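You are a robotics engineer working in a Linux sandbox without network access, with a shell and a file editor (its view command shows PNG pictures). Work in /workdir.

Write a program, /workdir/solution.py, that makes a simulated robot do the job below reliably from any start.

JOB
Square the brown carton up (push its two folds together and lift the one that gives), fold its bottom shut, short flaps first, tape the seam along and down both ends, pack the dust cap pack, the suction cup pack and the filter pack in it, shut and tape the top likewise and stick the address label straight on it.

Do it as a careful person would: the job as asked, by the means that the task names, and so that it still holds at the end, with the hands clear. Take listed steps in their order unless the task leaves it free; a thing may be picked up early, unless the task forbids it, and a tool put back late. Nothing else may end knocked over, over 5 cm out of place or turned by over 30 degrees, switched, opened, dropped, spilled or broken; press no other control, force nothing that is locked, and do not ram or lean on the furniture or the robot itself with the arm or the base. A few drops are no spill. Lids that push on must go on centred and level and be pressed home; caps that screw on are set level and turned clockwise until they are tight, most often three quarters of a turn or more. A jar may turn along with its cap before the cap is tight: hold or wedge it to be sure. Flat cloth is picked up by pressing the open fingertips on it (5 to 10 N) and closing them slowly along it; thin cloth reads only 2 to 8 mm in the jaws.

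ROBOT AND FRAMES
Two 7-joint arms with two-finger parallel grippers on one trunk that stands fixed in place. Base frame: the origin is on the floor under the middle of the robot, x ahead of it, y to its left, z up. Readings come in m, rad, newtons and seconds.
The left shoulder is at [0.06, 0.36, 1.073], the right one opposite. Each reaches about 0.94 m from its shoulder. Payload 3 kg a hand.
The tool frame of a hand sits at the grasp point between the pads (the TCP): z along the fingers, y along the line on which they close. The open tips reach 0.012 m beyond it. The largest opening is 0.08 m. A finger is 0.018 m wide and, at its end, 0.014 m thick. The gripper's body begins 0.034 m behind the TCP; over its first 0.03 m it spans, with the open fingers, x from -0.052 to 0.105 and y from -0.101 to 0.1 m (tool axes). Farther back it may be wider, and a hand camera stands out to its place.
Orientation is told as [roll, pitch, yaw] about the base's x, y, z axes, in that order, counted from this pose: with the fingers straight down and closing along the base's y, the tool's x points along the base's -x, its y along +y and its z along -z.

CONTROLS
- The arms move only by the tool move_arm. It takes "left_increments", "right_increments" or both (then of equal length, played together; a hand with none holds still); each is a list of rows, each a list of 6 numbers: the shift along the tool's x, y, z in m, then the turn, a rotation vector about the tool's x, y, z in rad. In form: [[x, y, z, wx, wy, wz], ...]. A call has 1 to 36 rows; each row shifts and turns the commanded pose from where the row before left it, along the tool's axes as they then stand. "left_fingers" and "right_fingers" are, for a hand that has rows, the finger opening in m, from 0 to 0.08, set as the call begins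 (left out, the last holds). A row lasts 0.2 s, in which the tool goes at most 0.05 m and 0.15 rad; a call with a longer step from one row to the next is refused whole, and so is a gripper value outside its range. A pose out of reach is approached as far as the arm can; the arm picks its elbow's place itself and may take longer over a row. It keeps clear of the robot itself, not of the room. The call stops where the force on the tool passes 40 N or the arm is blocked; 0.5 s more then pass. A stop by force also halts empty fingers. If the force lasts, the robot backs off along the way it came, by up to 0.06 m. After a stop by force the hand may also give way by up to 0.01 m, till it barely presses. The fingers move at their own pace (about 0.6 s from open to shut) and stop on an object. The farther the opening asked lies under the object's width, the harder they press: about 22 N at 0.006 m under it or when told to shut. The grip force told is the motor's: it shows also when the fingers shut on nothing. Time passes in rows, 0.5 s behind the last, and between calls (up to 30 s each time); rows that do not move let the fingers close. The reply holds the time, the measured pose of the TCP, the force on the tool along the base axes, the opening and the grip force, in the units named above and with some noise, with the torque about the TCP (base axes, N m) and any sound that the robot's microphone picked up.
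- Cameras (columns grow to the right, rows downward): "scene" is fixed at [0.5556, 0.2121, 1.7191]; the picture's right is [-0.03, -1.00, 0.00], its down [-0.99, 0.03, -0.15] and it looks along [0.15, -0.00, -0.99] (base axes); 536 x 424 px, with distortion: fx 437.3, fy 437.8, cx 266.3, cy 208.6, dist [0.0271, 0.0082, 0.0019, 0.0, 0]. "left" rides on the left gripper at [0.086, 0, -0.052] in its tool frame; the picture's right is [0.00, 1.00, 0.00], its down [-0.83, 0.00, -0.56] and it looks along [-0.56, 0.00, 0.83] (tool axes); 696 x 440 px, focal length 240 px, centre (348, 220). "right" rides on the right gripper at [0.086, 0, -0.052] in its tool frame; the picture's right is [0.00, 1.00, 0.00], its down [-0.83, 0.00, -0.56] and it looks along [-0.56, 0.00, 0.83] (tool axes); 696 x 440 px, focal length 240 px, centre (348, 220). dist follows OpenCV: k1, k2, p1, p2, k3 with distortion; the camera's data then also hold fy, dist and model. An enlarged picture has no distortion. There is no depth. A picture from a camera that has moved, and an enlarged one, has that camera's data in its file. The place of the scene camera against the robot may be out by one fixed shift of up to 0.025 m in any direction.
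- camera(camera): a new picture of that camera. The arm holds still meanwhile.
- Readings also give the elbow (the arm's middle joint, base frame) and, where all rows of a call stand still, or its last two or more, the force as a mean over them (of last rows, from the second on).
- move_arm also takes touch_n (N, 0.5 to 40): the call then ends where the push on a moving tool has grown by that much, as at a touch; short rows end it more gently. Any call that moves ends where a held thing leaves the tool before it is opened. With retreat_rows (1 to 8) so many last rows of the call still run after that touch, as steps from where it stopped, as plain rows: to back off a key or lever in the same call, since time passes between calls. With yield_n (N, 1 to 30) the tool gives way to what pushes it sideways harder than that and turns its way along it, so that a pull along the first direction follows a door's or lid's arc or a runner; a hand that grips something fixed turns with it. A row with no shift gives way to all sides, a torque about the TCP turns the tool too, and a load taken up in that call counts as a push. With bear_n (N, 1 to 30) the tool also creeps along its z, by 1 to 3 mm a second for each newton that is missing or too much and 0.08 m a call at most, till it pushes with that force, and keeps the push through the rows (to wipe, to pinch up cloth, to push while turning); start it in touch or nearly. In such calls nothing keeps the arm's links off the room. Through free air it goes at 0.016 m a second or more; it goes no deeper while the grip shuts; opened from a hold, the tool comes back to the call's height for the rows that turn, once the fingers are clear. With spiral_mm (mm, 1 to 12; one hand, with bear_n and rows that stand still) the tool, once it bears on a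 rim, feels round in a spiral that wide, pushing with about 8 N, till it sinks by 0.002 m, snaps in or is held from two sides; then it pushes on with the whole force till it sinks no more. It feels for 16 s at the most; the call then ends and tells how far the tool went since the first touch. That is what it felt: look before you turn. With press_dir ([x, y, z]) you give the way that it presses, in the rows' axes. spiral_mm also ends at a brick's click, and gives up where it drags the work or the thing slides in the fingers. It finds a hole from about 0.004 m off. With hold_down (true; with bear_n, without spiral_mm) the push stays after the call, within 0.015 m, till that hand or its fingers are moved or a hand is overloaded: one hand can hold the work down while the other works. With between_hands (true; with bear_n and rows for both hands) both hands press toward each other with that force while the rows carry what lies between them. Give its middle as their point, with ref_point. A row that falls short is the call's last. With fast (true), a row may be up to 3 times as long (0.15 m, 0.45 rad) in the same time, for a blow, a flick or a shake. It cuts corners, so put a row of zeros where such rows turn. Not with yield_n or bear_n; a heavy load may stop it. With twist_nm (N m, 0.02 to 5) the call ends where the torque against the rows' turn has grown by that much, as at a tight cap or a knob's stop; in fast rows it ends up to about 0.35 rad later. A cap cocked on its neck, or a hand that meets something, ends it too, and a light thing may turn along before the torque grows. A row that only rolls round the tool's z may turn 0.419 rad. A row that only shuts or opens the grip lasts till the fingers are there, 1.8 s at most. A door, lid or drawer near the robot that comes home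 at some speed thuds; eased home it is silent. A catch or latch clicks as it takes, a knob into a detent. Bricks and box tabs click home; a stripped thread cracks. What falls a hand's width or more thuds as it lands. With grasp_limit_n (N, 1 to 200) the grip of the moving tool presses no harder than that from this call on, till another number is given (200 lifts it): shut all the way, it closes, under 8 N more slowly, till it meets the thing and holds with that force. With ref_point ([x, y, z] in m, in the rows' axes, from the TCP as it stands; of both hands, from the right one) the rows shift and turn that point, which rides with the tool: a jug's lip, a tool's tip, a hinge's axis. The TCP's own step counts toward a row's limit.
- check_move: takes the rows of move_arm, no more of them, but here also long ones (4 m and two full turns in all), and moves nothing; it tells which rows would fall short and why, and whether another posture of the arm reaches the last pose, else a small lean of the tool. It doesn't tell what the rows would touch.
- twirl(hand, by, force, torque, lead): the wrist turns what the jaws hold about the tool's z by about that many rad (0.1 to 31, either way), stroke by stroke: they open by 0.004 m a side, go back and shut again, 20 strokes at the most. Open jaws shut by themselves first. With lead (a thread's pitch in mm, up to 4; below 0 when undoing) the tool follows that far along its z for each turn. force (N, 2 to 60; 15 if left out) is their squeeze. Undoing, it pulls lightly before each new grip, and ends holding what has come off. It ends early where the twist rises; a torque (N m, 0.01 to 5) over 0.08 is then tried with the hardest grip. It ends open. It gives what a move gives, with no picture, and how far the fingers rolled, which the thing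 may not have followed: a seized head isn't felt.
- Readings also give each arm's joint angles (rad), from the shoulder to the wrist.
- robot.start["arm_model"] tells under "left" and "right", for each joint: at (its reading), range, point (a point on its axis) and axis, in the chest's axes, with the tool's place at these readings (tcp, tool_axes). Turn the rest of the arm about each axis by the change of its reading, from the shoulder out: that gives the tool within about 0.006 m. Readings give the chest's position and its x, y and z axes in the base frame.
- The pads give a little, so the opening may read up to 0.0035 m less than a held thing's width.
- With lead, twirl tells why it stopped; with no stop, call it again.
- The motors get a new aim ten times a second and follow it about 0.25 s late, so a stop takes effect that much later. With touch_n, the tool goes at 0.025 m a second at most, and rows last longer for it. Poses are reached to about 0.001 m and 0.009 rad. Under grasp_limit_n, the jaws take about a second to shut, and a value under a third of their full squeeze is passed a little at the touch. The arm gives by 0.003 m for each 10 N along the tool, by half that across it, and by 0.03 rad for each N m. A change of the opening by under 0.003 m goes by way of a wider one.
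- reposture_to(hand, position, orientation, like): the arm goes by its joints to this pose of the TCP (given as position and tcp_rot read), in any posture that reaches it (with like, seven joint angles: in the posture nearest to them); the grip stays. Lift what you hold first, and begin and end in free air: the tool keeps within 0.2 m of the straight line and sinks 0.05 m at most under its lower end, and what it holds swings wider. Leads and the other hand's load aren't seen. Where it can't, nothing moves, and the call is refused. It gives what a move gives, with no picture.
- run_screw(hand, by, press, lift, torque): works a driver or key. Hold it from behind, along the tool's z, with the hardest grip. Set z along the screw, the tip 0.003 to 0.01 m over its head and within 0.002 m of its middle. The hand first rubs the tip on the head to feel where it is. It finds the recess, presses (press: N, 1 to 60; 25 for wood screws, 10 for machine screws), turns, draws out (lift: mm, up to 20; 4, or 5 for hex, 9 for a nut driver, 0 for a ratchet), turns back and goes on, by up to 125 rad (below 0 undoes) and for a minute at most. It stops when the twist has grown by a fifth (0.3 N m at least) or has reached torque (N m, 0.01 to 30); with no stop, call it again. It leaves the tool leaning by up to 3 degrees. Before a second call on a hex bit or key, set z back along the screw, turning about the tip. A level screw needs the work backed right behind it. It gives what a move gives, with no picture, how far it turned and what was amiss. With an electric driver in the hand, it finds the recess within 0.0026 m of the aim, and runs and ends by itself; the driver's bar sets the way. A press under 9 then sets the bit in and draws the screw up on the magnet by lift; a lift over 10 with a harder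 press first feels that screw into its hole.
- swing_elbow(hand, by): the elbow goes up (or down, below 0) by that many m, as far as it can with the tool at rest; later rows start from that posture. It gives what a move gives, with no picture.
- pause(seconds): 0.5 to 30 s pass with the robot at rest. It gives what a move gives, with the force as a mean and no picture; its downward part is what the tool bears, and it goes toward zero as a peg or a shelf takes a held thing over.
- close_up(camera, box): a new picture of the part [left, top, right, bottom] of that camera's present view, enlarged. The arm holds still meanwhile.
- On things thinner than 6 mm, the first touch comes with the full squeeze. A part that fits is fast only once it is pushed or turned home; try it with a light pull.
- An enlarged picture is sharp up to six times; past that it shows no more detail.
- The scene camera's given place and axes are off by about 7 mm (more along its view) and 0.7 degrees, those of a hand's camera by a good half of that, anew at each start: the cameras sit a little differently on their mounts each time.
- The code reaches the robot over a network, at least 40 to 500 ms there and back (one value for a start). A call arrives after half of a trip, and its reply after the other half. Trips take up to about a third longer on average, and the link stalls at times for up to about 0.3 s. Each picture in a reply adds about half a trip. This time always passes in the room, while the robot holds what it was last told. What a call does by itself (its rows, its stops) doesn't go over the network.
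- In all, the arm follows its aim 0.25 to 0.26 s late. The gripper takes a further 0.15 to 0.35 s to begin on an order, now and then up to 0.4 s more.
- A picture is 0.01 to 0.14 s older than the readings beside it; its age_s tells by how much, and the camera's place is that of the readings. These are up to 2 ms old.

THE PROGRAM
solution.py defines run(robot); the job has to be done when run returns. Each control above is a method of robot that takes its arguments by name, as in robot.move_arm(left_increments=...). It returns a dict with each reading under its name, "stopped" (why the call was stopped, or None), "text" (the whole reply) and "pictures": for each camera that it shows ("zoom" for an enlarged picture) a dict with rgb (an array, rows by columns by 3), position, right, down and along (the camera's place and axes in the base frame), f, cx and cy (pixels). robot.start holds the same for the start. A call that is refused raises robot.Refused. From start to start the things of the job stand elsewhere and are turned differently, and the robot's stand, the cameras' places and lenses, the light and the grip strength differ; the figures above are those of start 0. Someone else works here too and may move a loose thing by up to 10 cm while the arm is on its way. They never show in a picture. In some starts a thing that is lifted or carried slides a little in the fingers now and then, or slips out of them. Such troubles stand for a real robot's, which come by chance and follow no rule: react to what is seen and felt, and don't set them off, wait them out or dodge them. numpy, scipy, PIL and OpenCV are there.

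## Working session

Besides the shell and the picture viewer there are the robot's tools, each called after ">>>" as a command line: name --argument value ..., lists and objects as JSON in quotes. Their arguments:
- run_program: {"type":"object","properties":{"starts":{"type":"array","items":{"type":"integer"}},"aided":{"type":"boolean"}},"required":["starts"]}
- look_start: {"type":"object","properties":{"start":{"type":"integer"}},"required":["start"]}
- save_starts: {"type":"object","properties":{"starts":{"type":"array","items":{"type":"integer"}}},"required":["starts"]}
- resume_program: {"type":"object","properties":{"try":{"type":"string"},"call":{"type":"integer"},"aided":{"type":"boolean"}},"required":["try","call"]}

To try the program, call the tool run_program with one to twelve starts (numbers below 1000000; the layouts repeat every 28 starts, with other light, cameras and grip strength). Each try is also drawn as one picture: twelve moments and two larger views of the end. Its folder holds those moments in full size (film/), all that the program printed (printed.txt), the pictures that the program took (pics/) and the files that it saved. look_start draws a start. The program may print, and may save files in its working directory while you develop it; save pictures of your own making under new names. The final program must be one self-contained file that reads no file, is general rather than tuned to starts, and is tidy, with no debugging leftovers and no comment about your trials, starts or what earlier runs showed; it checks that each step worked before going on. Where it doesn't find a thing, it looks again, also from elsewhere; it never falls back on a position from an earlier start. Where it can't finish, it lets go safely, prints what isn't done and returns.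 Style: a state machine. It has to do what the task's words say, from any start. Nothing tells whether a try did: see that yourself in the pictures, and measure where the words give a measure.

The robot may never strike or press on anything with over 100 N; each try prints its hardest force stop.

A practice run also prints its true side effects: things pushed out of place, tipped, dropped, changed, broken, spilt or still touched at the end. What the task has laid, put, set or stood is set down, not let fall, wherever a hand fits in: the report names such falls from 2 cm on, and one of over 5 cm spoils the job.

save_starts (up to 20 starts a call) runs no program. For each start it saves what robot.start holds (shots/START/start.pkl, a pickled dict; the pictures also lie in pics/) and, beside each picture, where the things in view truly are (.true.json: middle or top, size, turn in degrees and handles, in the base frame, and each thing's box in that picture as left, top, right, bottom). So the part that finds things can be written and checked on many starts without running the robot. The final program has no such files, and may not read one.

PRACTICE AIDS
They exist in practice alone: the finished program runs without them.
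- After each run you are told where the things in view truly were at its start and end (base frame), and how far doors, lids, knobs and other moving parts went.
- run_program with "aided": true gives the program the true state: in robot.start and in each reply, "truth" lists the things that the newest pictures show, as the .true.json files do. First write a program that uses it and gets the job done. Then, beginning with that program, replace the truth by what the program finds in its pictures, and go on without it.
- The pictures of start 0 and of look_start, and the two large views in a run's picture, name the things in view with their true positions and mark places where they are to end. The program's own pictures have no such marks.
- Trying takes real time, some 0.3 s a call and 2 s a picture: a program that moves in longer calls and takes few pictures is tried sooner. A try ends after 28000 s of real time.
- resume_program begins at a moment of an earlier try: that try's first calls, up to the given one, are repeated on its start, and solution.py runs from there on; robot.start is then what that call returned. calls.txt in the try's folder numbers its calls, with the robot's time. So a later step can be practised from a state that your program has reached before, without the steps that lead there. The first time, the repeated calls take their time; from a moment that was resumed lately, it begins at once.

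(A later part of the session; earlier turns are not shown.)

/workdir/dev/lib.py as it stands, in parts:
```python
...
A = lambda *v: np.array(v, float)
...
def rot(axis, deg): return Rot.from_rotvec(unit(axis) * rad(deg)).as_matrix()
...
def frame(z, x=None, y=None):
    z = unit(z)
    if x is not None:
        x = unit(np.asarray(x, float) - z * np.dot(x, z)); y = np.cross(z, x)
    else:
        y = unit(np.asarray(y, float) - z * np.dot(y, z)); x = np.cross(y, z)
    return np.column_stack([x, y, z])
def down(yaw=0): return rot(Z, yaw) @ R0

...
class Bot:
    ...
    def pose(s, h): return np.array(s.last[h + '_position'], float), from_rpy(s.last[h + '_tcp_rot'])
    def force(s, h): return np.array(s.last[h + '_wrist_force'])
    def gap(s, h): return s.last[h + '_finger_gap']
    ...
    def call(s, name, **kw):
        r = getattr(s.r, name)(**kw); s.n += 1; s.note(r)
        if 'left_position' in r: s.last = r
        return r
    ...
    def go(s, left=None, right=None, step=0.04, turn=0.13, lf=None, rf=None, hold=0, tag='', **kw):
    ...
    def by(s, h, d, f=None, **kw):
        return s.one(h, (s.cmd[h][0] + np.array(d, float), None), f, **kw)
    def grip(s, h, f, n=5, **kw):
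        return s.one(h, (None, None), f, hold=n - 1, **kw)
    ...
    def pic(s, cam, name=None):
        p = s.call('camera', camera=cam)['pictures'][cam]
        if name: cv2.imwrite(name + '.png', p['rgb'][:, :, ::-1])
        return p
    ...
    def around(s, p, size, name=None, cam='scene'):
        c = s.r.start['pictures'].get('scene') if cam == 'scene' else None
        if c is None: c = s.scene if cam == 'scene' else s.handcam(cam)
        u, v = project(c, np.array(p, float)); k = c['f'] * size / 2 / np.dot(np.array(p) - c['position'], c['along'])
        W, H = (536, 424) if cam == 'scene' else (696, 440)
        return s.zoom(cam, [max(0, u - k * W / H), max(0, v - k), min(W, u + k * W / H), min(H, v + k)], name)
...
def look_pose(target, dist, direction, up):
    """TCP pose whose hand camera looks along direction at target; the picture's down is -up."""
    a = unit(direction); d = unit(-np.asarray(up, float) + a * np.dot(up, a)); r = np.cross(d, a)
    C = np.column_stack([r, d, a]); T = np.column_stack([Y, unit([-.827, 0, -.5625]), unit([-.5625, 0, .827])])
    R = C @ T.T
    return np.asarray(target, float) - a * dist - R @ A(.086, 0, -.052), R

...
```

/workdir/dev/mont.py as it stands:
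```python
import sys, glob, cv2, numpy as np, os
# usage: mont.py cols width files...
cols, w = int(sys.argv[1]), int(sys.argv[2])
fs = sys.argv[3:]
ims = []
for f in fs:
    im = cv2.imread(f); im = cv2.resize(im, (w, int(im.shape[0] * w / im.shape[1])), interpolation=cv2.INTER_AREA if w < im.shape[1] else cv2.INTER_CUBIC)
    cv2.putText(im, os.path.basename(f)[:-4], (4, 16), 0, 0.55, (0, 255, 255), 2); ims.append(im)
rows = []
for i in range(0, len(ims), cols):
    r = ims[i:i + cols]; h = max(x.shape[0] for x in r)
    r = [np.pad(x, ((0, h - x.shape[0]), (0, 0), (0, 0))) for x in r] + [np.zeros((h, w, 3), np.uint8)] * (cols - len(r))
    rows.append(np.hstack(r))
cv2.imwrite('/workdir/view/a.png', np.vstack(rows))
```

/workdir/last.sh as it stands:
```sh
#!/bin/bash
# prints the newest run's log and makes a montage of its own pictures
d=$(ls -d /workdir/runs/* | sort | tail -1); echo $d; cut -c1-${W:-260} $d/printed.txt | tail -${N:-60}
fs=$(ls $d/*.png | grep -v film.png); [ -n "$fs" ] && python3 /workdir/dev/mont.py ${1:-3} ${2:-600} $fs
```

```bash
cd /workdir && cat > solution.py <<'EOF'
import sys; sys.path.insert(0,'/workdir/dev')
from lib import *
@dev
def run(b):
    g=b.truth['red tape gun']; c=np.array(g['centre']); u=rot(Z,g['yaw'])@X; v=np.cross(Z,u)
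    def rep(s):
        g=b.truth['red tape gun']; print(s,b.pose('left')[0],b.force('left'),b.last['left_wrist_torque'],b.gap('left'),b.last['left_grip_force'],g['centre'],g['yaw'],g['tilt'],(b.last['stopped'] or '')[:60],[l for l in b.last['text'].split('\n') if 'sound' in l or 'hear' in l])
    gp=c-0.045*u-0.013*v
    b.go(left=[(gp+0.15*Z,down(g['yaw'])),(gp+0.002*Z,None)],lf=0.05,right=([0.55,-0.15,1.0],None))
    b.grip('left',0.0,8); rep('grip')
    b.by('left',0.12*Z,step=0.015); b.call('pause',seconds=2); rep('lift')
    b.pic('left','a1')
    # roller axis middle in the tool frame
    roller=A(-0.1866,-0.038,0.001)
    def G(p,lean):
        R=rot(Y,lean)@frame(-Y,x=Z)
        return np.array(p)-R@roller,R
    b.go(left=[([0.62,0.5,1.05],None),G([0.64,0.3,0.85],0)],turn=0.1); b.call('pause',seconds=2); rep('upright')
    p,R=look_pose([0.7,0.3,0.84],0.32,[0,1,-0.25],Z)
    b.go(right=[([0.55,-0.1,1.0],down(80)),(p,R)])
    b.pic('right','a2')
    b.go(left=G([0.64,0.3,0.775],30)); rep('near')
    b.by('left',-0.02*Z,step=0.001,touch_n=4); rep('touch')
    R=b.cmd['left'][1]; pd=[float(x) for x in R.T@-Z]
    b.by('left',0*X,hold=6,bear_n=8,press_dir=pd); rep('press')
    b.around([0.7,0.3,0.8],0.16,'a3','right')
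    for i in range(5):
        b.by('left',0.02*X,step=0.005,hold=3,bear_n=8,press_dir=pd); rep('roll')
    b.around([0.7,0.3,0.8],0.16,'a4','right')
    b.by('left',0.04*Z+0.02*X,step=0.005,hold=4); rep('up')
    b.around([0.7,0.3,0.8],0.16,'a5','right')
    p,R=b.cmd['left']; r=p+R@roller
    for lean in (10,-10,-30,-45):
        b.go(left=G(r,lean),hold=4,turn=0.05); rep('lean %d'%lean)
    b.around([0.7,0.3,0.8],0.16,'a6','right')
    b.by('left',0.03*X+0.02*Z,step=0.005,hold=4); rep('pull')
    b.by('left',0.03*X+0.02*Z,step=0.005,hold=4); rep('pull')
    b.around([0.72,0.3,0.8],0.2,'a7','right')
    b.pic('left','a8')
    print([t for n,t in b.truth.items() if 'tape' in n])
EOF
```

```text
(no output)
```

>>> run_program --starts '[13]' --aided true

```text
start 13: the program ran to its end; ended at 27 s after 9 calls; force stops 0; side effects: tape gun is still touched; filter pack is still touched; picture: runs/013_start13/film.png
truly, at the start (base frame, m): brown carton middle [0.738, 0.356, 0.742], turned -98.0 degrees; dust cap pack middle [0.628, 0.002, 0.76], turned -165.0 degrees; brown carton inside top [0.696, 0.361, 0.818], turned -98.0 degrees; suction cup pack middle [0.733, 0.04, 0.758], turned -101.0 degrees; filter pack middle [0.676, -0.101, 0.756], turned 52.0 degrees; address label middle [0.866, 0.0, 0.815], turned -97.0 degrees; brown carton left bottom flap middle [0.661, 0.402, 0.748], turned to 0.0 degrees (shut 90.0, open 0.0); brown carton front bottom flap middle [0.652, 0.368, 0.742], turned to 0.0 degrees (shut 90.0, open 0.0); brown carton left wall middle [0.743, 0.39, 0.748], turned to 2.0 degrees (shut 90.0, open 0.0); brown carton back bottom flap middle [0.631, 0.219, 0.751], turned to 0.0 degrees (shut 90.0,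 open 0.0); label feeder middle [0.891, -0.003, 0.777], turned -97.0 degrees; brown carton right bottom flap middle [0.63, 0.184, 0.744], turned to -0.0 degrees (shut 90.0, open 0.0); red tape gun middle [0.728, 0.599, 0.769], turned 0.0 degrees; brown carton back wall middle [0.717, 0.207, 0.751], turned to 178.0 degrees (shut 90.0, open 0.0); brown carton left top flap middle [0.824, 0.379, 0.748], turned to 0.0 degrees (shut 90.0, open 0.0); brown carton right wall middle [0.712, 0.172, 0.744], turned to 2.0 degrees (shut 90.0, open 0.0)
truly, at the end (base frame, m): brown carton middle [0.738, 0.356, 0.742], turned -98.0 degrees; dust cap pack middle [0.628, 0.002, 0.76], turned -165.0 degrees; brown carton inside top [0.696, 0.361, 0.818], turned -98.0 degrees; suction cup pack middle [0.733, 0.04, 0.758], turned -101.0 degrees; filter pack middle [0.659, -0.083, 0.756], turned 42.0 degrees; address label middle [0.866, 0.0, 0.815], turned -97.0 degrees; red tape gun middle [0.584, 0.299, 0.991], turned 11.0 degrees; brown carton back wall middle [0.717, 0.207, 0.751], turned to 178.0 degrees (shut 90.0, open 0.0); brown carton right bottom flap middle [0.63, 0.184, 0.744], turned to -0.0 degrees (shut 90.0, open 0.0); brown carton back top flap middle [0.802, 0.195, 0.751], turned to 0.0 degrees (shut 90.0, open 0.0); brown carton back bottom flap middle [0.631, 0.219, 0.751], turned to 0.0 degrees (shut 90.0, open 0.0); label feeder middle [0.891, -0.003, 0.777], turned -97.0 degrees; brown carton front bottom flap middle [0.652, 0.368, 0.742], turned to 0.0 degrees (shut 90.0, open 0.0); brown carton left bottom flap middle [0.661, 0.402, 0.748], turned to 0.0 degrees (shut 90.0, open 0.0); brown carton front top flap middle [0.823, 0.343, 0.742], turned to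 0.0 degrees (shut 90.0, open 0.0); brown carton left wall middle [0.743, 0.39, 0.748], turned to 2.0 degrees (shut 90.0, open 0.0)
truly, parts that move: brown carton left bottom flap turns from 90 (shut) to 0 (open) degrees: 0 at the start, 0 to 0 on the way, 0 at the end; brown carton front bottom flap turns from 90 (shut) to 0 (open) degrees: 0 at the start, 0 to 0 on the way, 0 at the end; brown carton left wall turns from 90 (shut) to 0 (open) degrees: 2 at the start, 2 to 2 on the way, 2 at the end; brown carton back bottom flap turns from 90 (shut) to 0 (open) degrees: 0 at the start, 0 to 0 on the way, 0 at the end; brown carton right bottom flap turns from 90 (shut) to 0 (open) degrees: -0 at the start, -0 to -0 on the way, -0 at the end; brown carton back wall turns from 90 (shut) to 0 (open) degrees: 178 at the start, 178 to 178 on the way, 178 at the end; brown carton left top flap turns from 90 (shut) to 0 (open) degrees: 0 at the start, 0 to 0 on the way, 0 at the end; brown carton right wall turns from 90 (shut) to 0 (open) degrees: 2 at the start, 2 to 2 on the way, 2 at the end
grip [0.6829 0.5883 0.7722] [-0.7 -0.7  1.4] [0.13, 0.33, 0.01] 0.022 33.0 [0.728, 0.606, 0.769] 0.0 0  []
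lift [0.6826 0.5873 0.8926] [-0.3 -0.1 -3.7] [-0.08, 0.3, -0.01] 0.022 32.9 [0.728, 0.604, 0.889] 0.0 0  []
upright [0.6019 0.3021 1.0359] [ 0.3 -0.5 -4.7] [0.03, -0.08, -0.02] 0.022 32.9 [0.584, 0.299, 0.991] 12.0 90  []
[8] t=27.0 ABORT  | L p=[0.6015 0.3024 1.0359] F=[0.4, 0.1, -3.3] T=[0.02, -0.05, 0.02] gap=0.022 | R p=[0.7054 0.063  0.8698] F=[-0.7, -0.1, -0.8] T=[0.01, -0.02, 0.01] gap=0.08 stopped in row 35 (right hand): the arm was blocked (hand on something outside); the commanded pose is now the measured one the right wrist leant on something, up to 45 N hardest press of base, trunk or arm so far: 45 N
calls 9
```

```bash
W=200 N=0 /workdir/last.sh 3 600
```

```text
/workdir/runs/013_start13
```

View /workdir/view/a.png

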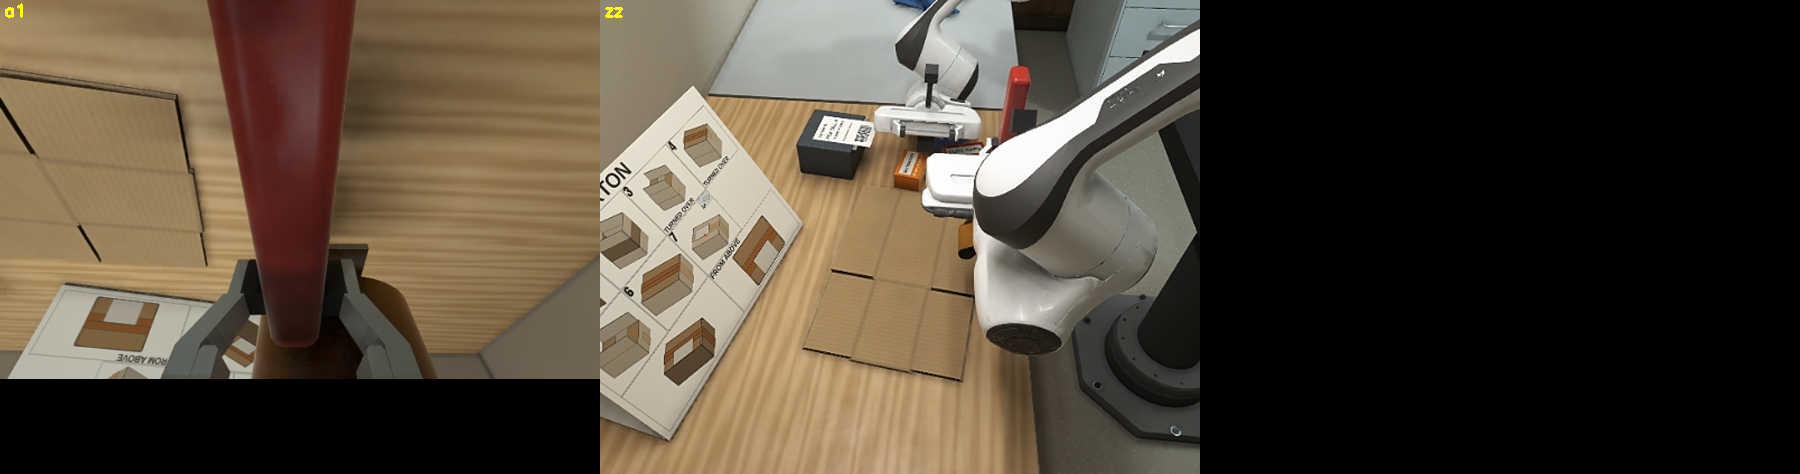

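```bash
cd /workdir; cat dev/lib.py; echo -----; cat solution.py; cat last.sh; ls runs
```

```text
import numpy as np, cv2, math
from scipy.spatial.transform import Rotation as Rot
np.set_printoptions(precision=4, suppress=True, linewidth=160)
R0 = np.diag([-1., 1., -1.])
X, Y, Z = np.eye(3)
A = lambda *v: np.array(v, float)
rad = math.radians
def unit(v):
    v = np.asarray(v, float); return v / np.linalg.norm(v)
def rot(axis, deg): return Rot.from_rotvec(unit(axis) * rad(deg)).as_matrix()
def from_rpy(r): return Rot.from_euler('xyz', r).as_matrix() @ R0
def to_rpy(R): return Rot.from_matrix(R @ R0).as_euler('xyz')
def frame(z, x=None, y=None):
    z = unit(z)
    if x is not None:
        x = unit(np.asarray(x, float) - z * np.dot(x, z)); y = np.cross(z, x)
    else:
        y = unit(np.asarray(y, float) - z * np.dot(y, z)); x = np.cross(y, z)
    return np.column_stack([x, y, z])
def down(yaw=0): return rot(Z, yaw) @ R0

class Abort(Exception): pass
def dev(f):
    def run(robot):
        b = Bot(robot, False)
        try: f(b)
        except Abort: pass
        print('calls', b.n)
    return run
class Bot:
    strict = True
    def __init__(s, robot, verbose=True):
        s.r = robot; s.last = robot.start; s.v = verbose; s.n = 0
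        s.cmd = {h: s.pose(h) for h in ('left', 'right')}
        s.truth = {}
        s.note(s.last)
    def note(s, r):
        for t in r.get('truth', []) or []: s.truth[t['name']] = t
    def pose(s, h): return np.array(s.last[h + '_position'], float), from_rpy(s.last[h + '_tcp_rot'])
    def force(s, h): return np.array(s.last[h + '_wrist_force'])
    def gap(s, h): return s.last[h + '_finger_gap']
    def q(s, h): return np.array(s.last[h + '_joint angles'])
    def call(s, name, **kw):
        r = getattr(s.r, name)(**kw); s.n += 1; s.note(r)
        if 'left_position' in r: s.last = r
        return r
    def show(s, tag, hands=('left', 'right')):
        r = s.last
        out = f"[{s.n}] t={r['time_s']} {tag}"
        for h in hands:
            out += f" | {h[0].upper()} p={np.array(r[h+'_position'])} F={r[h+'_wrist_force']} T={r[h+'_wrist_torque']} gap={r[h+'_finger_gap']}"
        extra = [l[:150] for l in r['text'].split('\n') if not l.startswith(('stops so', 'stopped in', 'time_s', 'left_', 'right_', 'chest', 'left joints', 'right joints'))]
        print(out, r['stopped'] or '', ' '.join(extra))
    def rows(s, h, way, counts):
        p, R = s.cmd[h]; out = []
        for (p1, R1), n in zip(way, counts):
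            w = Rot.from_matrix(R.T @ R1).as_rotvec() / n; d = (p1 - p) / n
            for _ in range(n):
                out.append([float(v) for v in np.r_[R.T @ d, w]])
                R = R @ Rot.from_rotvec(w).as_matrix()
            p, R = p1, R1
        return out
    def go(s, left=None, right=None, step=0.04, turn=0.13, lf=None, rf=None, hold=0, tag='', **kw):
        ways = {}
        for h, w in (('left', left), ('right', right)):
            if w is None: continue
            if isinstance(w, tuple): w = [w]
            p, R = s.cmd[h]; full = []
            for p1, R1 in w:
                p = p if p1 is None else np.array(p1, float); R = R if R1 is None else R1
                full.append((p, R))
            ways[h] = full
        m = max(len(w) for w in ways.values()); counts = [1] * m
        for h, w in ways.items():
            w += [w[-1]] * (m - len(w)); p, R = s.cmd[h]
            for i, (p1, R1) in enumerate(w):
                counts[i] = max(counts[i], math.ceil(np.linalg.norm(p1 - p) / step - 1e-6), math.ceil(Rot.from_matrix(R.T @ R1).magnitude() / turn - 1e-6))
                p, R = p1, R1
        rows = {h: s.rows(h, w, counts) + [[0.] * 6] * hold for h, w in ways.items()}
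        N = sum(counts) + hold
        for i in range(0, N, 36):
            a = {h + '_increments': rows[h][i:i + 36] for h in rows}
            if i == 0:
                if lf is not None: a['left_fingers'] = lf
                if rf is not None: a['right_fingers'] = rf
            r = s.call('move_arm', **a, **kw)
            if r['stopped']: break
        for h, w in ways.items():
            p, R = s.pose(h)
            off = np.linalg.norm(p - w[-1][0]); offr = Rot.from_matrix(R.T @ w[-1][1]).magnitude()
            if r['stopped'] or 'bear_n' in kw or 'yield_n' in kw or off > 0.012 or offr > 0.08:
                s.cmd[h] = (p, R)
                if s.v and not r['stopped']: print('   off', h, p - w[-1][0], round(offr, 3))
            else: s.cmd[h] = w[-1]
        if s.v: s.show(tag, list(ways))
        if s.strict and ((r['stopped'] and not ('touch_n' in kw and 'limit' not in r['stopped'])) or 'out of reach' in r['text']):
            s.show('ABORT ' + tag); s.pic('scene', 'zz'); raise Abort()
        return r
    def one(s, h, way, f=None, **kw):
        return s.go(**{h: way, h[0] + 'f': f}, **kw)
    def by(s, h, d, f=None, **kw):
        return s.one(h, (s.cmd[h][0] + np.array(d, float), None), f, **kw)
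    def grip(s, h, f, n=5, **kw):
        return s.one(h, (None, None), f, hold=n - 1, **kw)
    def posture(s, h, p, R, like=None):
        kw = {} if like is None else dict(like=[float(v) for v in like])
        r = s.call('reposture_to', hand=h, position=[float(v) for v in p], orientation=[float(v) for v in to_rpy(R)], **kw)
        s.cmd[h] = s.pose(h)
        if s.v: s.show('posture', [h]); print('    q', s.q(h))
        return r
    def pic(s, cam, name=None):
        p = s.call('camera', camera=cam)['pictures'][cam]
        if name: cv2.imwrite(name + '.png', p['rgb'][:, :, ::-1])
        return p
    def zoom(s, cam, box, name=None):
        p = s.call('close_up', camera=cam, box=[int(v) for v in box])['pictures']['zoom']
        if name: cv2.imwrite(name + '.png', p['rgb'][:, :, ::-1])
        return p
    def around(s, p, size, name=None, cam='scene'):
        c = s.r.start['pictures'].get('scene') if cam == 'scene' else None
        if c is None: c = s.scene if cam == 'scene' else s.handcam(cam)
        u, v = project(c, np.array(p, float)); k = c['f'] * size / 2 / np.dot(np.array(p) - c['position'], c['along'])
        W, H = (536, 424) if cam == 'scene' else (696, 440)
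        return s.zoom(cam, [max(0, u - k * W / H), max(0, v - k), min(W, u + k * W / H), min(H, v + k)], name)
    def handcam(s, h):
        p, R = s.pose(h)
        return dict(position=p + R @ A(.086, 0, -.052), right=R @ Y, down=R @ A(-.827, 0, -.5625), along=R @ A(-.5625, 0, .827), f=240., cx=348., cy=220.)
    def parts(s, key='carton'):
        o = []
        for n, t in s.truth.items():
            if key in n:
                o.append(n.replace('brown carton', '').strip() + ':' + (str(t['now']) if 'now' in t else f"{t.get('centre', t.get('top'))} yaw {t.get('yaw')} tilt {t.get('tilt')}"))
        print('   TRUTH', '; '.join(sorted(o)))

def project(c, P):
    d = np.asarray(P, float) - c['position']
    z = d @ c['along']; x = d @ c['right'] / z; y = d @ c['down'] / z
    if 'dist' in c:
        k1, k2, p1, p2, k3 = c['dist']; r2 = x * x + y * y; g = 1 + r2 * (k1 + r2 * (k2 + r2 * k3))
        x, y = x * g + 2 * p1 * x * y + p2 * (r2 + 2 * x * x), y * g + p1 * (r2 + 2 * y * y) + 2 * p2 * x * y
    return np.stack([c['f'] * x + c['cx'], c.get('fy', c['f']) * y + c['cy']], -1)
def look_pose(target, dist, direction, up):
    """TCP pose whose hand camera looks along direction at target; the picture's down is -up."""
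    a = unit(direction); d = unit(-np.asarray(up, float) + a * np.dot(up, a)); r = np.cross(d, a)
    C = np.column_stack([r, d, a]); T = np.column_stack([Y, unit([-.827, 0, -.5625]), unit([-.5625, 0, .827])])
    R = C @ T.T
    return np.asarray(target, float) - a * dist - R @ A(.086, 0, -.052), R

def ortho(c, origin, ex, ey, size, res=0.0005):
    """The picture redrawn on the plane through origin; columns along ex, rows along ey, origin in the middle."""
    n, m = int(size[0] / res), int(size[1] / res)
    u, v = np.meshgrid((np.arange(n) - n / 2 + .5) * res, (np.arange(m) - m / 2 + .5) * res)
    P = np.asarray(origin, float) + u[..., None] * np.asarray(ex, float) + v[..., None] * np.asarray(ey, float)
    uv = project(c, P).astype(np.float32)
    uv[(P - c['position']) @ c['along'] < 0.01] = -10
    return cv2.remap(c['rgb'], uv[..., 0], uv[..., 1], cv2.INTER_CUBIC)
def grid(im, res, step=0.01, big=5):
    im = im.copy(); m, n = im.shape[:2]; k = step / res
    for i in range(-60, 61):
        col = (255, 255, 0) if i == 0 else (0, 255, 255) if i % big == 0 else (120, 120, 120)
        o = im.copy()
        cv2.line(o, (int(n / 2 + i * k), 0), (int(n / 2 + i * k), m), col, 1); cv2.line(o, (0, int(m / 2 + i * k)), (n, int(m / 2 + i * k)), col, 1)
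        im = cv2.addWeighted(o, .5, im, .5, 0)
    return im
def save(name, im): cv2.imwrite(name + '.png', np.ascontiguousarray(im[:, :, ::-1]))
def load(path):
    import json
    c = {k: np.array(v) if isinstance(v, list) else v for k, v in json.load(open(path + '.json')).items()}
    c['rgb'] = cv2.imread(path + '.png')[:, :, ::-1].copy(); return c
def wrap(a, mid=0, period=360): return (a - mid + period / 2) % period - period / 2 + mid
def movepack(b, name, to, yaw=0):
    t = b.truth[name]; c = np.array(t['centre']); y = wrap(t['yaw'], 45, 180); z = 0.74 + t['size'][2] - 0.016
    b.go(right=[([c[0], c[1], 0.86], down(y)), ([c[0], c[1], z], None)], rf=0.08)
    b.grip('right', 0.0)
    b.go(right=[([c[0], c[1], 0.86], None), ([to[0], to[1], 0.86], down(yaw)), ([to[0], to[1], z + 0.001], None)])
    b.grip('right', 0.08, 3); b.by('right', [0, 0, 0.1])
def ang(b): return ' '.join('%s=%s' % (''.join(w[0] for w in n.split()[2:]), t['now']) for n, t in sorted(b.truth.items()) if 'now' in t and ('flap' in n or 'left' in n))
-----
import sys; sys.path.insert(0,'/workdir/dev')
from lib import *
@dev
def run(b):
    g=b.truth['red tape gun']; c=np.array(g['centre']); u=rot(Z,g['yaw'])@X; v=np.cross(Z,u)
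    def rep(s):
        g=b.truth['red tape gun']; print(s,b.pose('left')[0],b.force('left'),b.last['left_wrist_torque'],b.gap('left'),b.last['left_grip_force'],g['centre'],g['yaw'],g['tilt'],(b.last['stopped'] or '')[:60],[l for l in b.last['text'].split('\n') if 'sound' in l or 'hear' in l])
    gp=c-0.045*u-0.013*v
    b.go(left=[(gp+0.15*Z,down(g['yaw'])),(gp+0.002*Z,None)],lf=0.05,right=([0.55,-0.15,1.0],None))
    b.grip('left',0.0,8); rep('grip')
    b.by('left',0.12*Z,step=0.015); b.call('pause',seconds=2); rep('lift')
    b.pic('left','a1')
    # roller axis middle in the tool frame
    roller=A(-0.1866,-0.038,0.001)
    def G(p,lean):
        R=rot(Y,lean)@frame(-Y,x=Z)
        return np.array(p)-R@roller,R
    b.go(left=[([0.62,0.5,1.05],None),G([0.64,0.3,0.85],0)],turn=0.1); b.call('pause',seconds=2); rep('upright')
    p,R=look_pose([0.7,0.3,0.84],0.32,[0,1,-0.25],Z)
    b.go(right=[([0.55,-0.1,1.0],down(80)),(p,R)])
    b.pic('right','a2')
    b.go(left=G([0.64,0.3,0.775],30)); rep('near')
    b.by('left',-0.02*Z,step=0.001,touch_n=4); rep('touch')
    R=b.cmd['left'][1]; pd=[float(x) for x in R.T@-Z]
    b.by('left',0*X,hold=6,bear_n=8,press_dir=pd); rep('press')
    b.around([0.7,0.3,0.8],0.16,'a3','right')
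    for i in range(5):
        b.by('left',0.02*X,step=0.005,hold=3,bear_n=8,press_dir=pd); rep('roll')
    b.around([0.7,0.3,0.8],0.16,'a4','right')
    b.by('left',0.04*Z+0.02*X,step=0.005,hold=4); rep('up')
    b.around([0.7,0.3,0.8],0.16,'a5','right')
    p,R=b.cmd['left']; r=p+R@roller
    for lean in (10,-10,-30,-45):
        b.go(left=G(r,lean),hold=4,turn=0.05); rep('lean %d'%lean)
    b.around([0.7,0.3,0.8],0.16,'a6','right')
    b.by('left',0.03*X+0.02*Z,step=0.005,hold=4); rep('pull')
    b.by('left',0.03*X+0.02*Z,step=0.005,hold=4); rep('pull')
    b.around([0.72,0.3,0.8],0.2,'a7','right')
    b.pic('left','a8')
    print([t for n,t in b.truth.items() if 'tape' in n])
#!/bin/bash
# prints the newest run's log and makes a montage of its own pictures
d=$(ls -d /workdir/runs/* | sort | tail -1); echo $d; cut -c1-${W:-260} $d/printed.txt | tail -${N:-60}
fs=$(ls $d/*.png | grep -v film.png); [ -n "$fs" ] && python3 /workdir/dev/mont.py ${1:-3} ${2:-600} $fs
003_start2
004_start2
005_start2
006_start13
007_start26
008_start10
009_start10
010_start10
011_start10
012_start10
013_start13
```

View /workdir/start0/pics/000_scene.png

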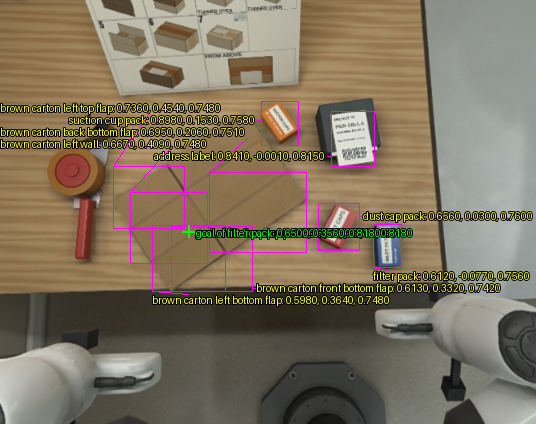

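```bash
cd /workdir; python3 - <<'E'
s=open('solution.py').read()
s=s.replace("look_pose([0.7,0.3,0.84],0.32,[0,1,-0.25],Z)","look_pose([0.7,0.3,0.82],0.30,[0,1,-0.25],-Z)")
open('solution.py','w').write(s)
E
cat dev/mont.py; cat dev/kin.py
```

```text
import sys, glob, cv2, numpy as np, os
# usage: mont.py cols width files...
cols, w = int(sys.argv[1]), int(sys.argv[2])
fs = sys.argv[3:]
ims = []
for f in fs:
    im = cv2.imread(f); im = cv2.resize(im, (w, int(im.shape[0] * w / im.shape[1])), interpolation=cv2.INTER_AREA if w < im.shape[1] else cv2.INTER_CUBIC)
    cv2.putText(im, os.path.basename(f)[:-4], (4, 16), 0, 0.55, (0, 255, 255), 2); ims.append(im)
rows = []
for i in range(0, len(ims), cols):
    r = ims[i:i + cols]; h = max(x.shape[0] for x in r)
    r = [np.pad(x, ((0, h - x.shape[0]), (0, 0), (0, 0))) for x in r] + [np.zeros((h, w, 3), np.uint8)] * (cols - len(r))
    rows.append(np.hstack(r))
cv2.imwrite('/workdir/view/a.png', np.vstack(rows))
import numpy as np, pickle
from lib import *
def rodr(a, t):
    c, s = math.cos(t), math.sin(t); x, y, z = a; C = 1 - c
    return np.array([[c+x*x*C, x*y*C-z*s, x*z*C+y*s],[y*x*C+z*s, c+y*y*C, y*z*C-x*s],[z*x*C-y*s, z*y*C+x*s, c+z*z*C]])
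class Kin:
    def __init__(s, start, h):
        m = start['arm_model'][h]; s.at = np.array(m['at']); s.lo, s.hi = np.array(m['range']).T
        o = np.array(start['chest position']); s.pts = np.array(m['point']) + o
        s.ax = np.array([unit(a) for a in m['axis']]); s.tcp = np.array(m['tcp']) + o
        U, _, V = np.linalg.svd(np.array(m['tool_axes']).T); s.R = U @ V
    def fk(s, q):
        R = np.eye(3); t = np.zeros(3); P = []; Ax = []
        for i in range(7):
            p = R @ s.pts[i] + t; a = R @ s.ax[i]; P.append(p); Ax.append(a)
            Q = rodr(a, q[i] - s.at[i]); R = Q @ R; t = Q @ (t - p) + p
        return R @ s.tcp + t, R @ s.R, np.array(P), np.array(Ax)
    def ik(s, p, R, q, n=80, center=0.0):
        q = np.array(q, float)
        for it in range(n):
            p0, R1, P, Ax = s.fk(q)
            e = np.r_[p - p0, 0.3 * cv2.Rodrigues(R @ R1.T)[0].ravel()]
            if np.linalg.norm(e) < 3e-4 and (not center or it > n // 2): break
            J = np.vstack([np.cross(Ax, p0 - P).T, 0.3 * Ax.T])
            free = np.ones(7)
            for _ in range(2):
                Jf = J * free; Ji = Jf.T @ np.linalg.inv(Jf @ Jf.T + 1e-4 * np.eye(6)); dq = Ji @ e
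                if center and it < n // 2:
                    g = -center * ((2 * q - s.lo - s.hi) / (s.hi - s.lo)) ** 5; dq += (np.eye(7) - Ji @ Jf) @ (g * free)
                hit = ((q + dq < s.lo) & (q <= s.lo + 1e-6)) | ((q + dq > s.hi) & (q >= s.hi - 1e-6))
                if not hit.any(): break
                free[hit] = 0
            dq *= min(1, 0.3 / max(1e-9, abs(dq).max()))
            q = np.clip(q + dq, s.lo, s.hi)
        return q, np.linalg.norm(e)
    def margin(s, q): return min((q - s.lo).min(), (s.hi - q).min())
    def solve(s, p, R, tries=25, seed=0):
        rng = np.random.default_rng(seed); out = []
        for k in range(tries):
            q0 = s.at.copy() if k == 0 else np.clip(s.at + rng.normal(size=7) * [.6, .5, .7, .5, 1.2, .7, 1.5], s.lo, s.hi)
            q, e = s.ik(np.array(p, float), R, q0, center=0.5)
            if e < 1e-3:
                P = s.fk(q)[2]
                if P[3, 2] > 0.9: out.append((s.margin(q), q, P[3], P[4]))
        return sorted(out, key=lambda o: -o[0])
def arms():
    st = pickle.load(open('/workdir/shots/0/start.pkl', 'rb'))
    return {h: Kin(st, h) for h in ('left', 'right')}
if __name__ == '__main__':
    K = arms()
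    for h in K: print(K[h].fk(K[h].at)[:2])
    st = pickle.load(open('/workdir/shots/2/start.pkl', 'rb'))
    for h in K: print(K[h].fk(np.array(st[h + '_joint angles']))[:2], st[h + '_position'])
    for p, R in [([0.65,0.33,1.05],frame([1,0,-0.1],x=[0,0,1])), ([0.72,0.33,1.05],rot(Y,-35)@R0), ([0.72,0.66,0.88],down(0)), ([0.75,0.55,0.87],down(60))]:
        print(K['left'].solve(p, R)[:1])
```

>>> run_program --starts '[13]' --aided true

```text
start 13: the program ran to its end; ended at 62 s after 30 calls; force stops 0; side effects: tape gun is still touched; picture: runs/014_start13/film.png
truly, at the start (base frame, m): brown carton middle [0.738, 0.356, 0.742], turned -98.0 degrees; dust cap pack middle [0.628, 0.002, 0.76], turned -165.0 degrees; brown carton inside top [0.696, 0.361, 0.818], turned -98.0 degrees; suction cup pack middle [0.733, 0.04, 0.758], turned -101.0 degrees; filter pack middle [0.676, -0.101, 0.756], turned 52.0 degrees; address label middle [0.866, 0.0, 0.815], turned -97.0 degrees; brown carton left bottom flap middle [0.661, 0.402, 0.748], turned to 0.0 degrees (shut 90.0, open 0.0); brown carton front bottom flap middle [0.652, 0.368, 0.742], turned to 0.0 degrees (shut 90.0, open 0.0); brown carton left wall middle [0.743, 0.39, 0.748], turned to 2.0 degrees (shut 90.0, open 0.0); brown carton back bottom flap middle [0.631, 0.219, 0.751], turned to 0.0 degrees (shut 90.0, open 0.0); label feeder middle [0.891, -0.003, 0.777], turned -97.0 degrees; brown carton right bottom flap middle [0.63, 0.184, 0.744], turned to -0.0 degrees (shut 90.0, open 0.0); red tape gun middle [0.728, 0.599, 0.769], turned 0.0 degrees; brown carton back wall middle [0.717, 0.207, 0.751], turned to 178.0 degrees (shut 90.0, open 0.0); brown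 carton left top flap middle [0.824, 0.379, 0.748], turned to 0.0 degrees (shut 90.0, open 0.0); brown carton right wall middle [0.712, 0.172, 0.744], turned to 2.0 degrees (shut 90.0, open 0.0)
truly, at the end (base frame, m): brown carton middle [0.738, 0.356, 0.742], turned -98.0 degrees; dust cap pack middle [0.628, 0.002, 0.76], turned -165.0 degrees; suction cup pack middle [0.733, 0.04, 0.758], turned -101.0 degrees; filter pack middle [0.676, -0.101, 0.756], turned 52.0 degrees; address label middle [0.866, 0.0, 0.815], turned -97.0 degrees; red tape gun middle [0.679, 0.298, 0.898], turned 1.0 degrees; brown carton back wall middle [0.717, 0.207, 0.751], turned to 178.0 degrees (shut 90.0, open 0.0); brown carton right bottom flap middle [0.63, 0.184, 0.744], turned to -0.0 degrees (shut 90.0, open 0.0); brown carton back bottom flap middle [0.631, 0.219, 0.751], turned to 0.4 degrees (shut 90.0, open 0.0); brown carton back top flap middle [0.802, 0.195, 0.751], turned to 0.0 degrees (shut 90.0, open 0.0); brown carton front bottom flap middle [0.652, 0.368, 0.742], turned to 0.1 degrees (shut 90.0, open 0.0); brown carton left bottom flap middle [0.661, 0.402, 0.748], turned to 0.0 degrees (shut 90.0, open 0.0); brown carton left wall middle [0.743, 0.39, 0.748], turned to 2.0 degrees (shut 90.0, open 0.0); label feeder middle [0.891, -0.003, 0.777], turned -97.0 degrees; brown carton front top flap middle [0.823, 0.343, 0.742], turned to 0.0 degrees (shut 90.0, open 0.0); brown carton left top flap middle [0.824, 0.379, 0.748], turned to 0.0 degrees (shut 90.0, open 0.0)
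truly, parts that move: brown carton left bottom flap turns from 90 (shut) to 0 (open) degrees: 0 at the start, 0 to 0 on the way, 0 at the end; brown carton front bottom flap turns from 90 (shut) to 0 (open) degrees: 0 at the start, 0 to 0.1 on the way, 0.1 at the end; brown carton left wall turns from 90 (shut) to 0 (open) degrees: 2 at the start, 2 to 2 on the way, 2 at the end; brown carton back bottom flap turns from 90 (shut) to 0 (open) degrees: 0 at the start, 0 to 0.6 on the way, 0.4 at the end; brown carton right bottom flap turns from 90 (shut) to 0 (open) degrees: -0 at the start, -0.1 to -0 on the way, -0 at the end; brown carton back wall turns from 90 (shut) to 0 (open) degrees: 178 at the start, 178 to 178 on the way, 178 at the end; brown carton left top flap turns from 90 (shut) to 0 (open) degrees: 0 at the start, 0 to 0 on the way, 0 at the end; brown carton right wall turns from 90 (shut) to 0 (open) degrees: 2 at the start, 2 to 2 on the way, 2 at the end
grip [0.683  0.5884 0.7723] [-0.2 -0.3 -0.2] [-0.25, -0.46, -0.16] 0.022 33.0 [0.728, 0.606, 0.769] 0.0 0  []
lift [0.6828 0.5871 0.892 ] [ 0.6 -0.3 -4.9] [-0.08, 0.3, -0.01] 0.022 33.1 [0.728, 0.604, 0.889] 0.0 0  []
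upright [0.602  0.3023 1.0352] [ 0.2  0.1 -4.6] [0.03, -0.09, 0.04] 0.022 32.8 [0.585, 0.299, 0.99] 42.0 90  []
near [0.7002 0.3024 0.9536] [-0.9  0.1 -4.3] [0.03, -0.24, -0.02] 0.022 32.8 [0.663, 0.299, 0.923] 180.0 90  []
touch [0.7008 0.3015 0.9425] [ 0.8 -0.3 -3.1] [0.01, -0.15, 0.0] 0.022 32.8 [0.663, 0.298, 0.912] 180.0 90 stopped in row 16 (left hand): the force on the tool changed []
press [0.7007 0.3011 0.9417] [ 0.1 -0.4  4.3] [0.03, 0.22, 0.0] 0.022 33.2 [0.663, 0.298, 0.912] 180.0 90  []
roll [0.7199 0.3009 0.9413] [-0.6  0.3  4.3] [0.08, 0.47, -0.03] 0.022 33.4 [0.682, 0.297, 0.911] 180.0 90  []
roll [0.7404 0.3005 0.9416] [-1.   0.3  5.3] [0.1, 0.46, -0.07] 0.022 33.1 [0.702, 0.297, 0.912] 180.0 90  []
roll [0.7606 0.301  0.9416] [0.1 0.1 4.6] [0.07, 0.48, -0.02] 0.022 32.7 [0.722, 0.298, 0.912] 180.0 90  []
roll [0.7806 0.3017 0.9415] [-0.5 -0.1  3.8] [0.09, 0.42, -0.04] 0.022 32.8 [0.742, 0.298, 0.912] 180.0 90  []
roll [0.8006 0.3009 0.9416] [-0.4  0.2  5.3] [0.12, 0.41, -0.04] 0.022 32.5 [0.762, 0.298, 0.912] 180.0 90  []
up [0.8207 0.3    0.9785] [ 0.   0.3 -3.2] [0.04, -0.21, 0.01] 0.022 32.9 [0.783, 0.297, 0.948] 180.0 90  []
lean 10 [0.7523 0.3005 0.9875] [ 1.5 -0.6 -4.4] [0.01, -0.14, -0.04] 0.022 32.3 [0.728, 0.297, 0.946] 180.0 90  []
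lean -10 [0.688  0.3009 0.9743] [-0.4 -0.1 -4.2] [0.0, -0.07, -0.01] 0.022 33.2 [0.679, 0.298, 0.927] 3.0 90  []
lean -30 [0.6309 0.3009 0.9383] [-0.1  0.  -3.5] [0.02, 0.09, 0.0] 0.022 33.1 [0.639, 0.298, 0.891] 1.0 90  []
lean -45 [0.6007 0.3002 0.901 ] [-0.4  0.  -3.7] [0.0, 0.14, -0.03] 0.022 32.9 [0.621, 0.297, 0.857] 1.0 90  []
pull [0.6287 0.3002 0.9226] [-0.5  0.  -5.2] [0.03, 0.14, 0.0] 0.022 32.7 [0.649, 0.297, 0.879] 1.0 90  []
pull [0.6587 0.301  0.9423] [ 0.8 -0.4 -4. ] [0.02, 0.14, 0.01] 0.022 33.1 [0.679, 0.298, 0.898] 1.0 90  []
[{'name': 'red tape gun', 'centre': [0.679, 0.298, 0.898], 'size': [0.307, 0.125, 0.058], 'yaw': 1.0, 'tilt': 90, 'foot_top_z': [0.746, 1.05], 'handles': [[0.624, 0.297, 0.976]]}]
calls 30
```

```bash
cd /workdir; N=0 ./last.sh 3 620
```

```text
/workdir/runs/014_start13
```

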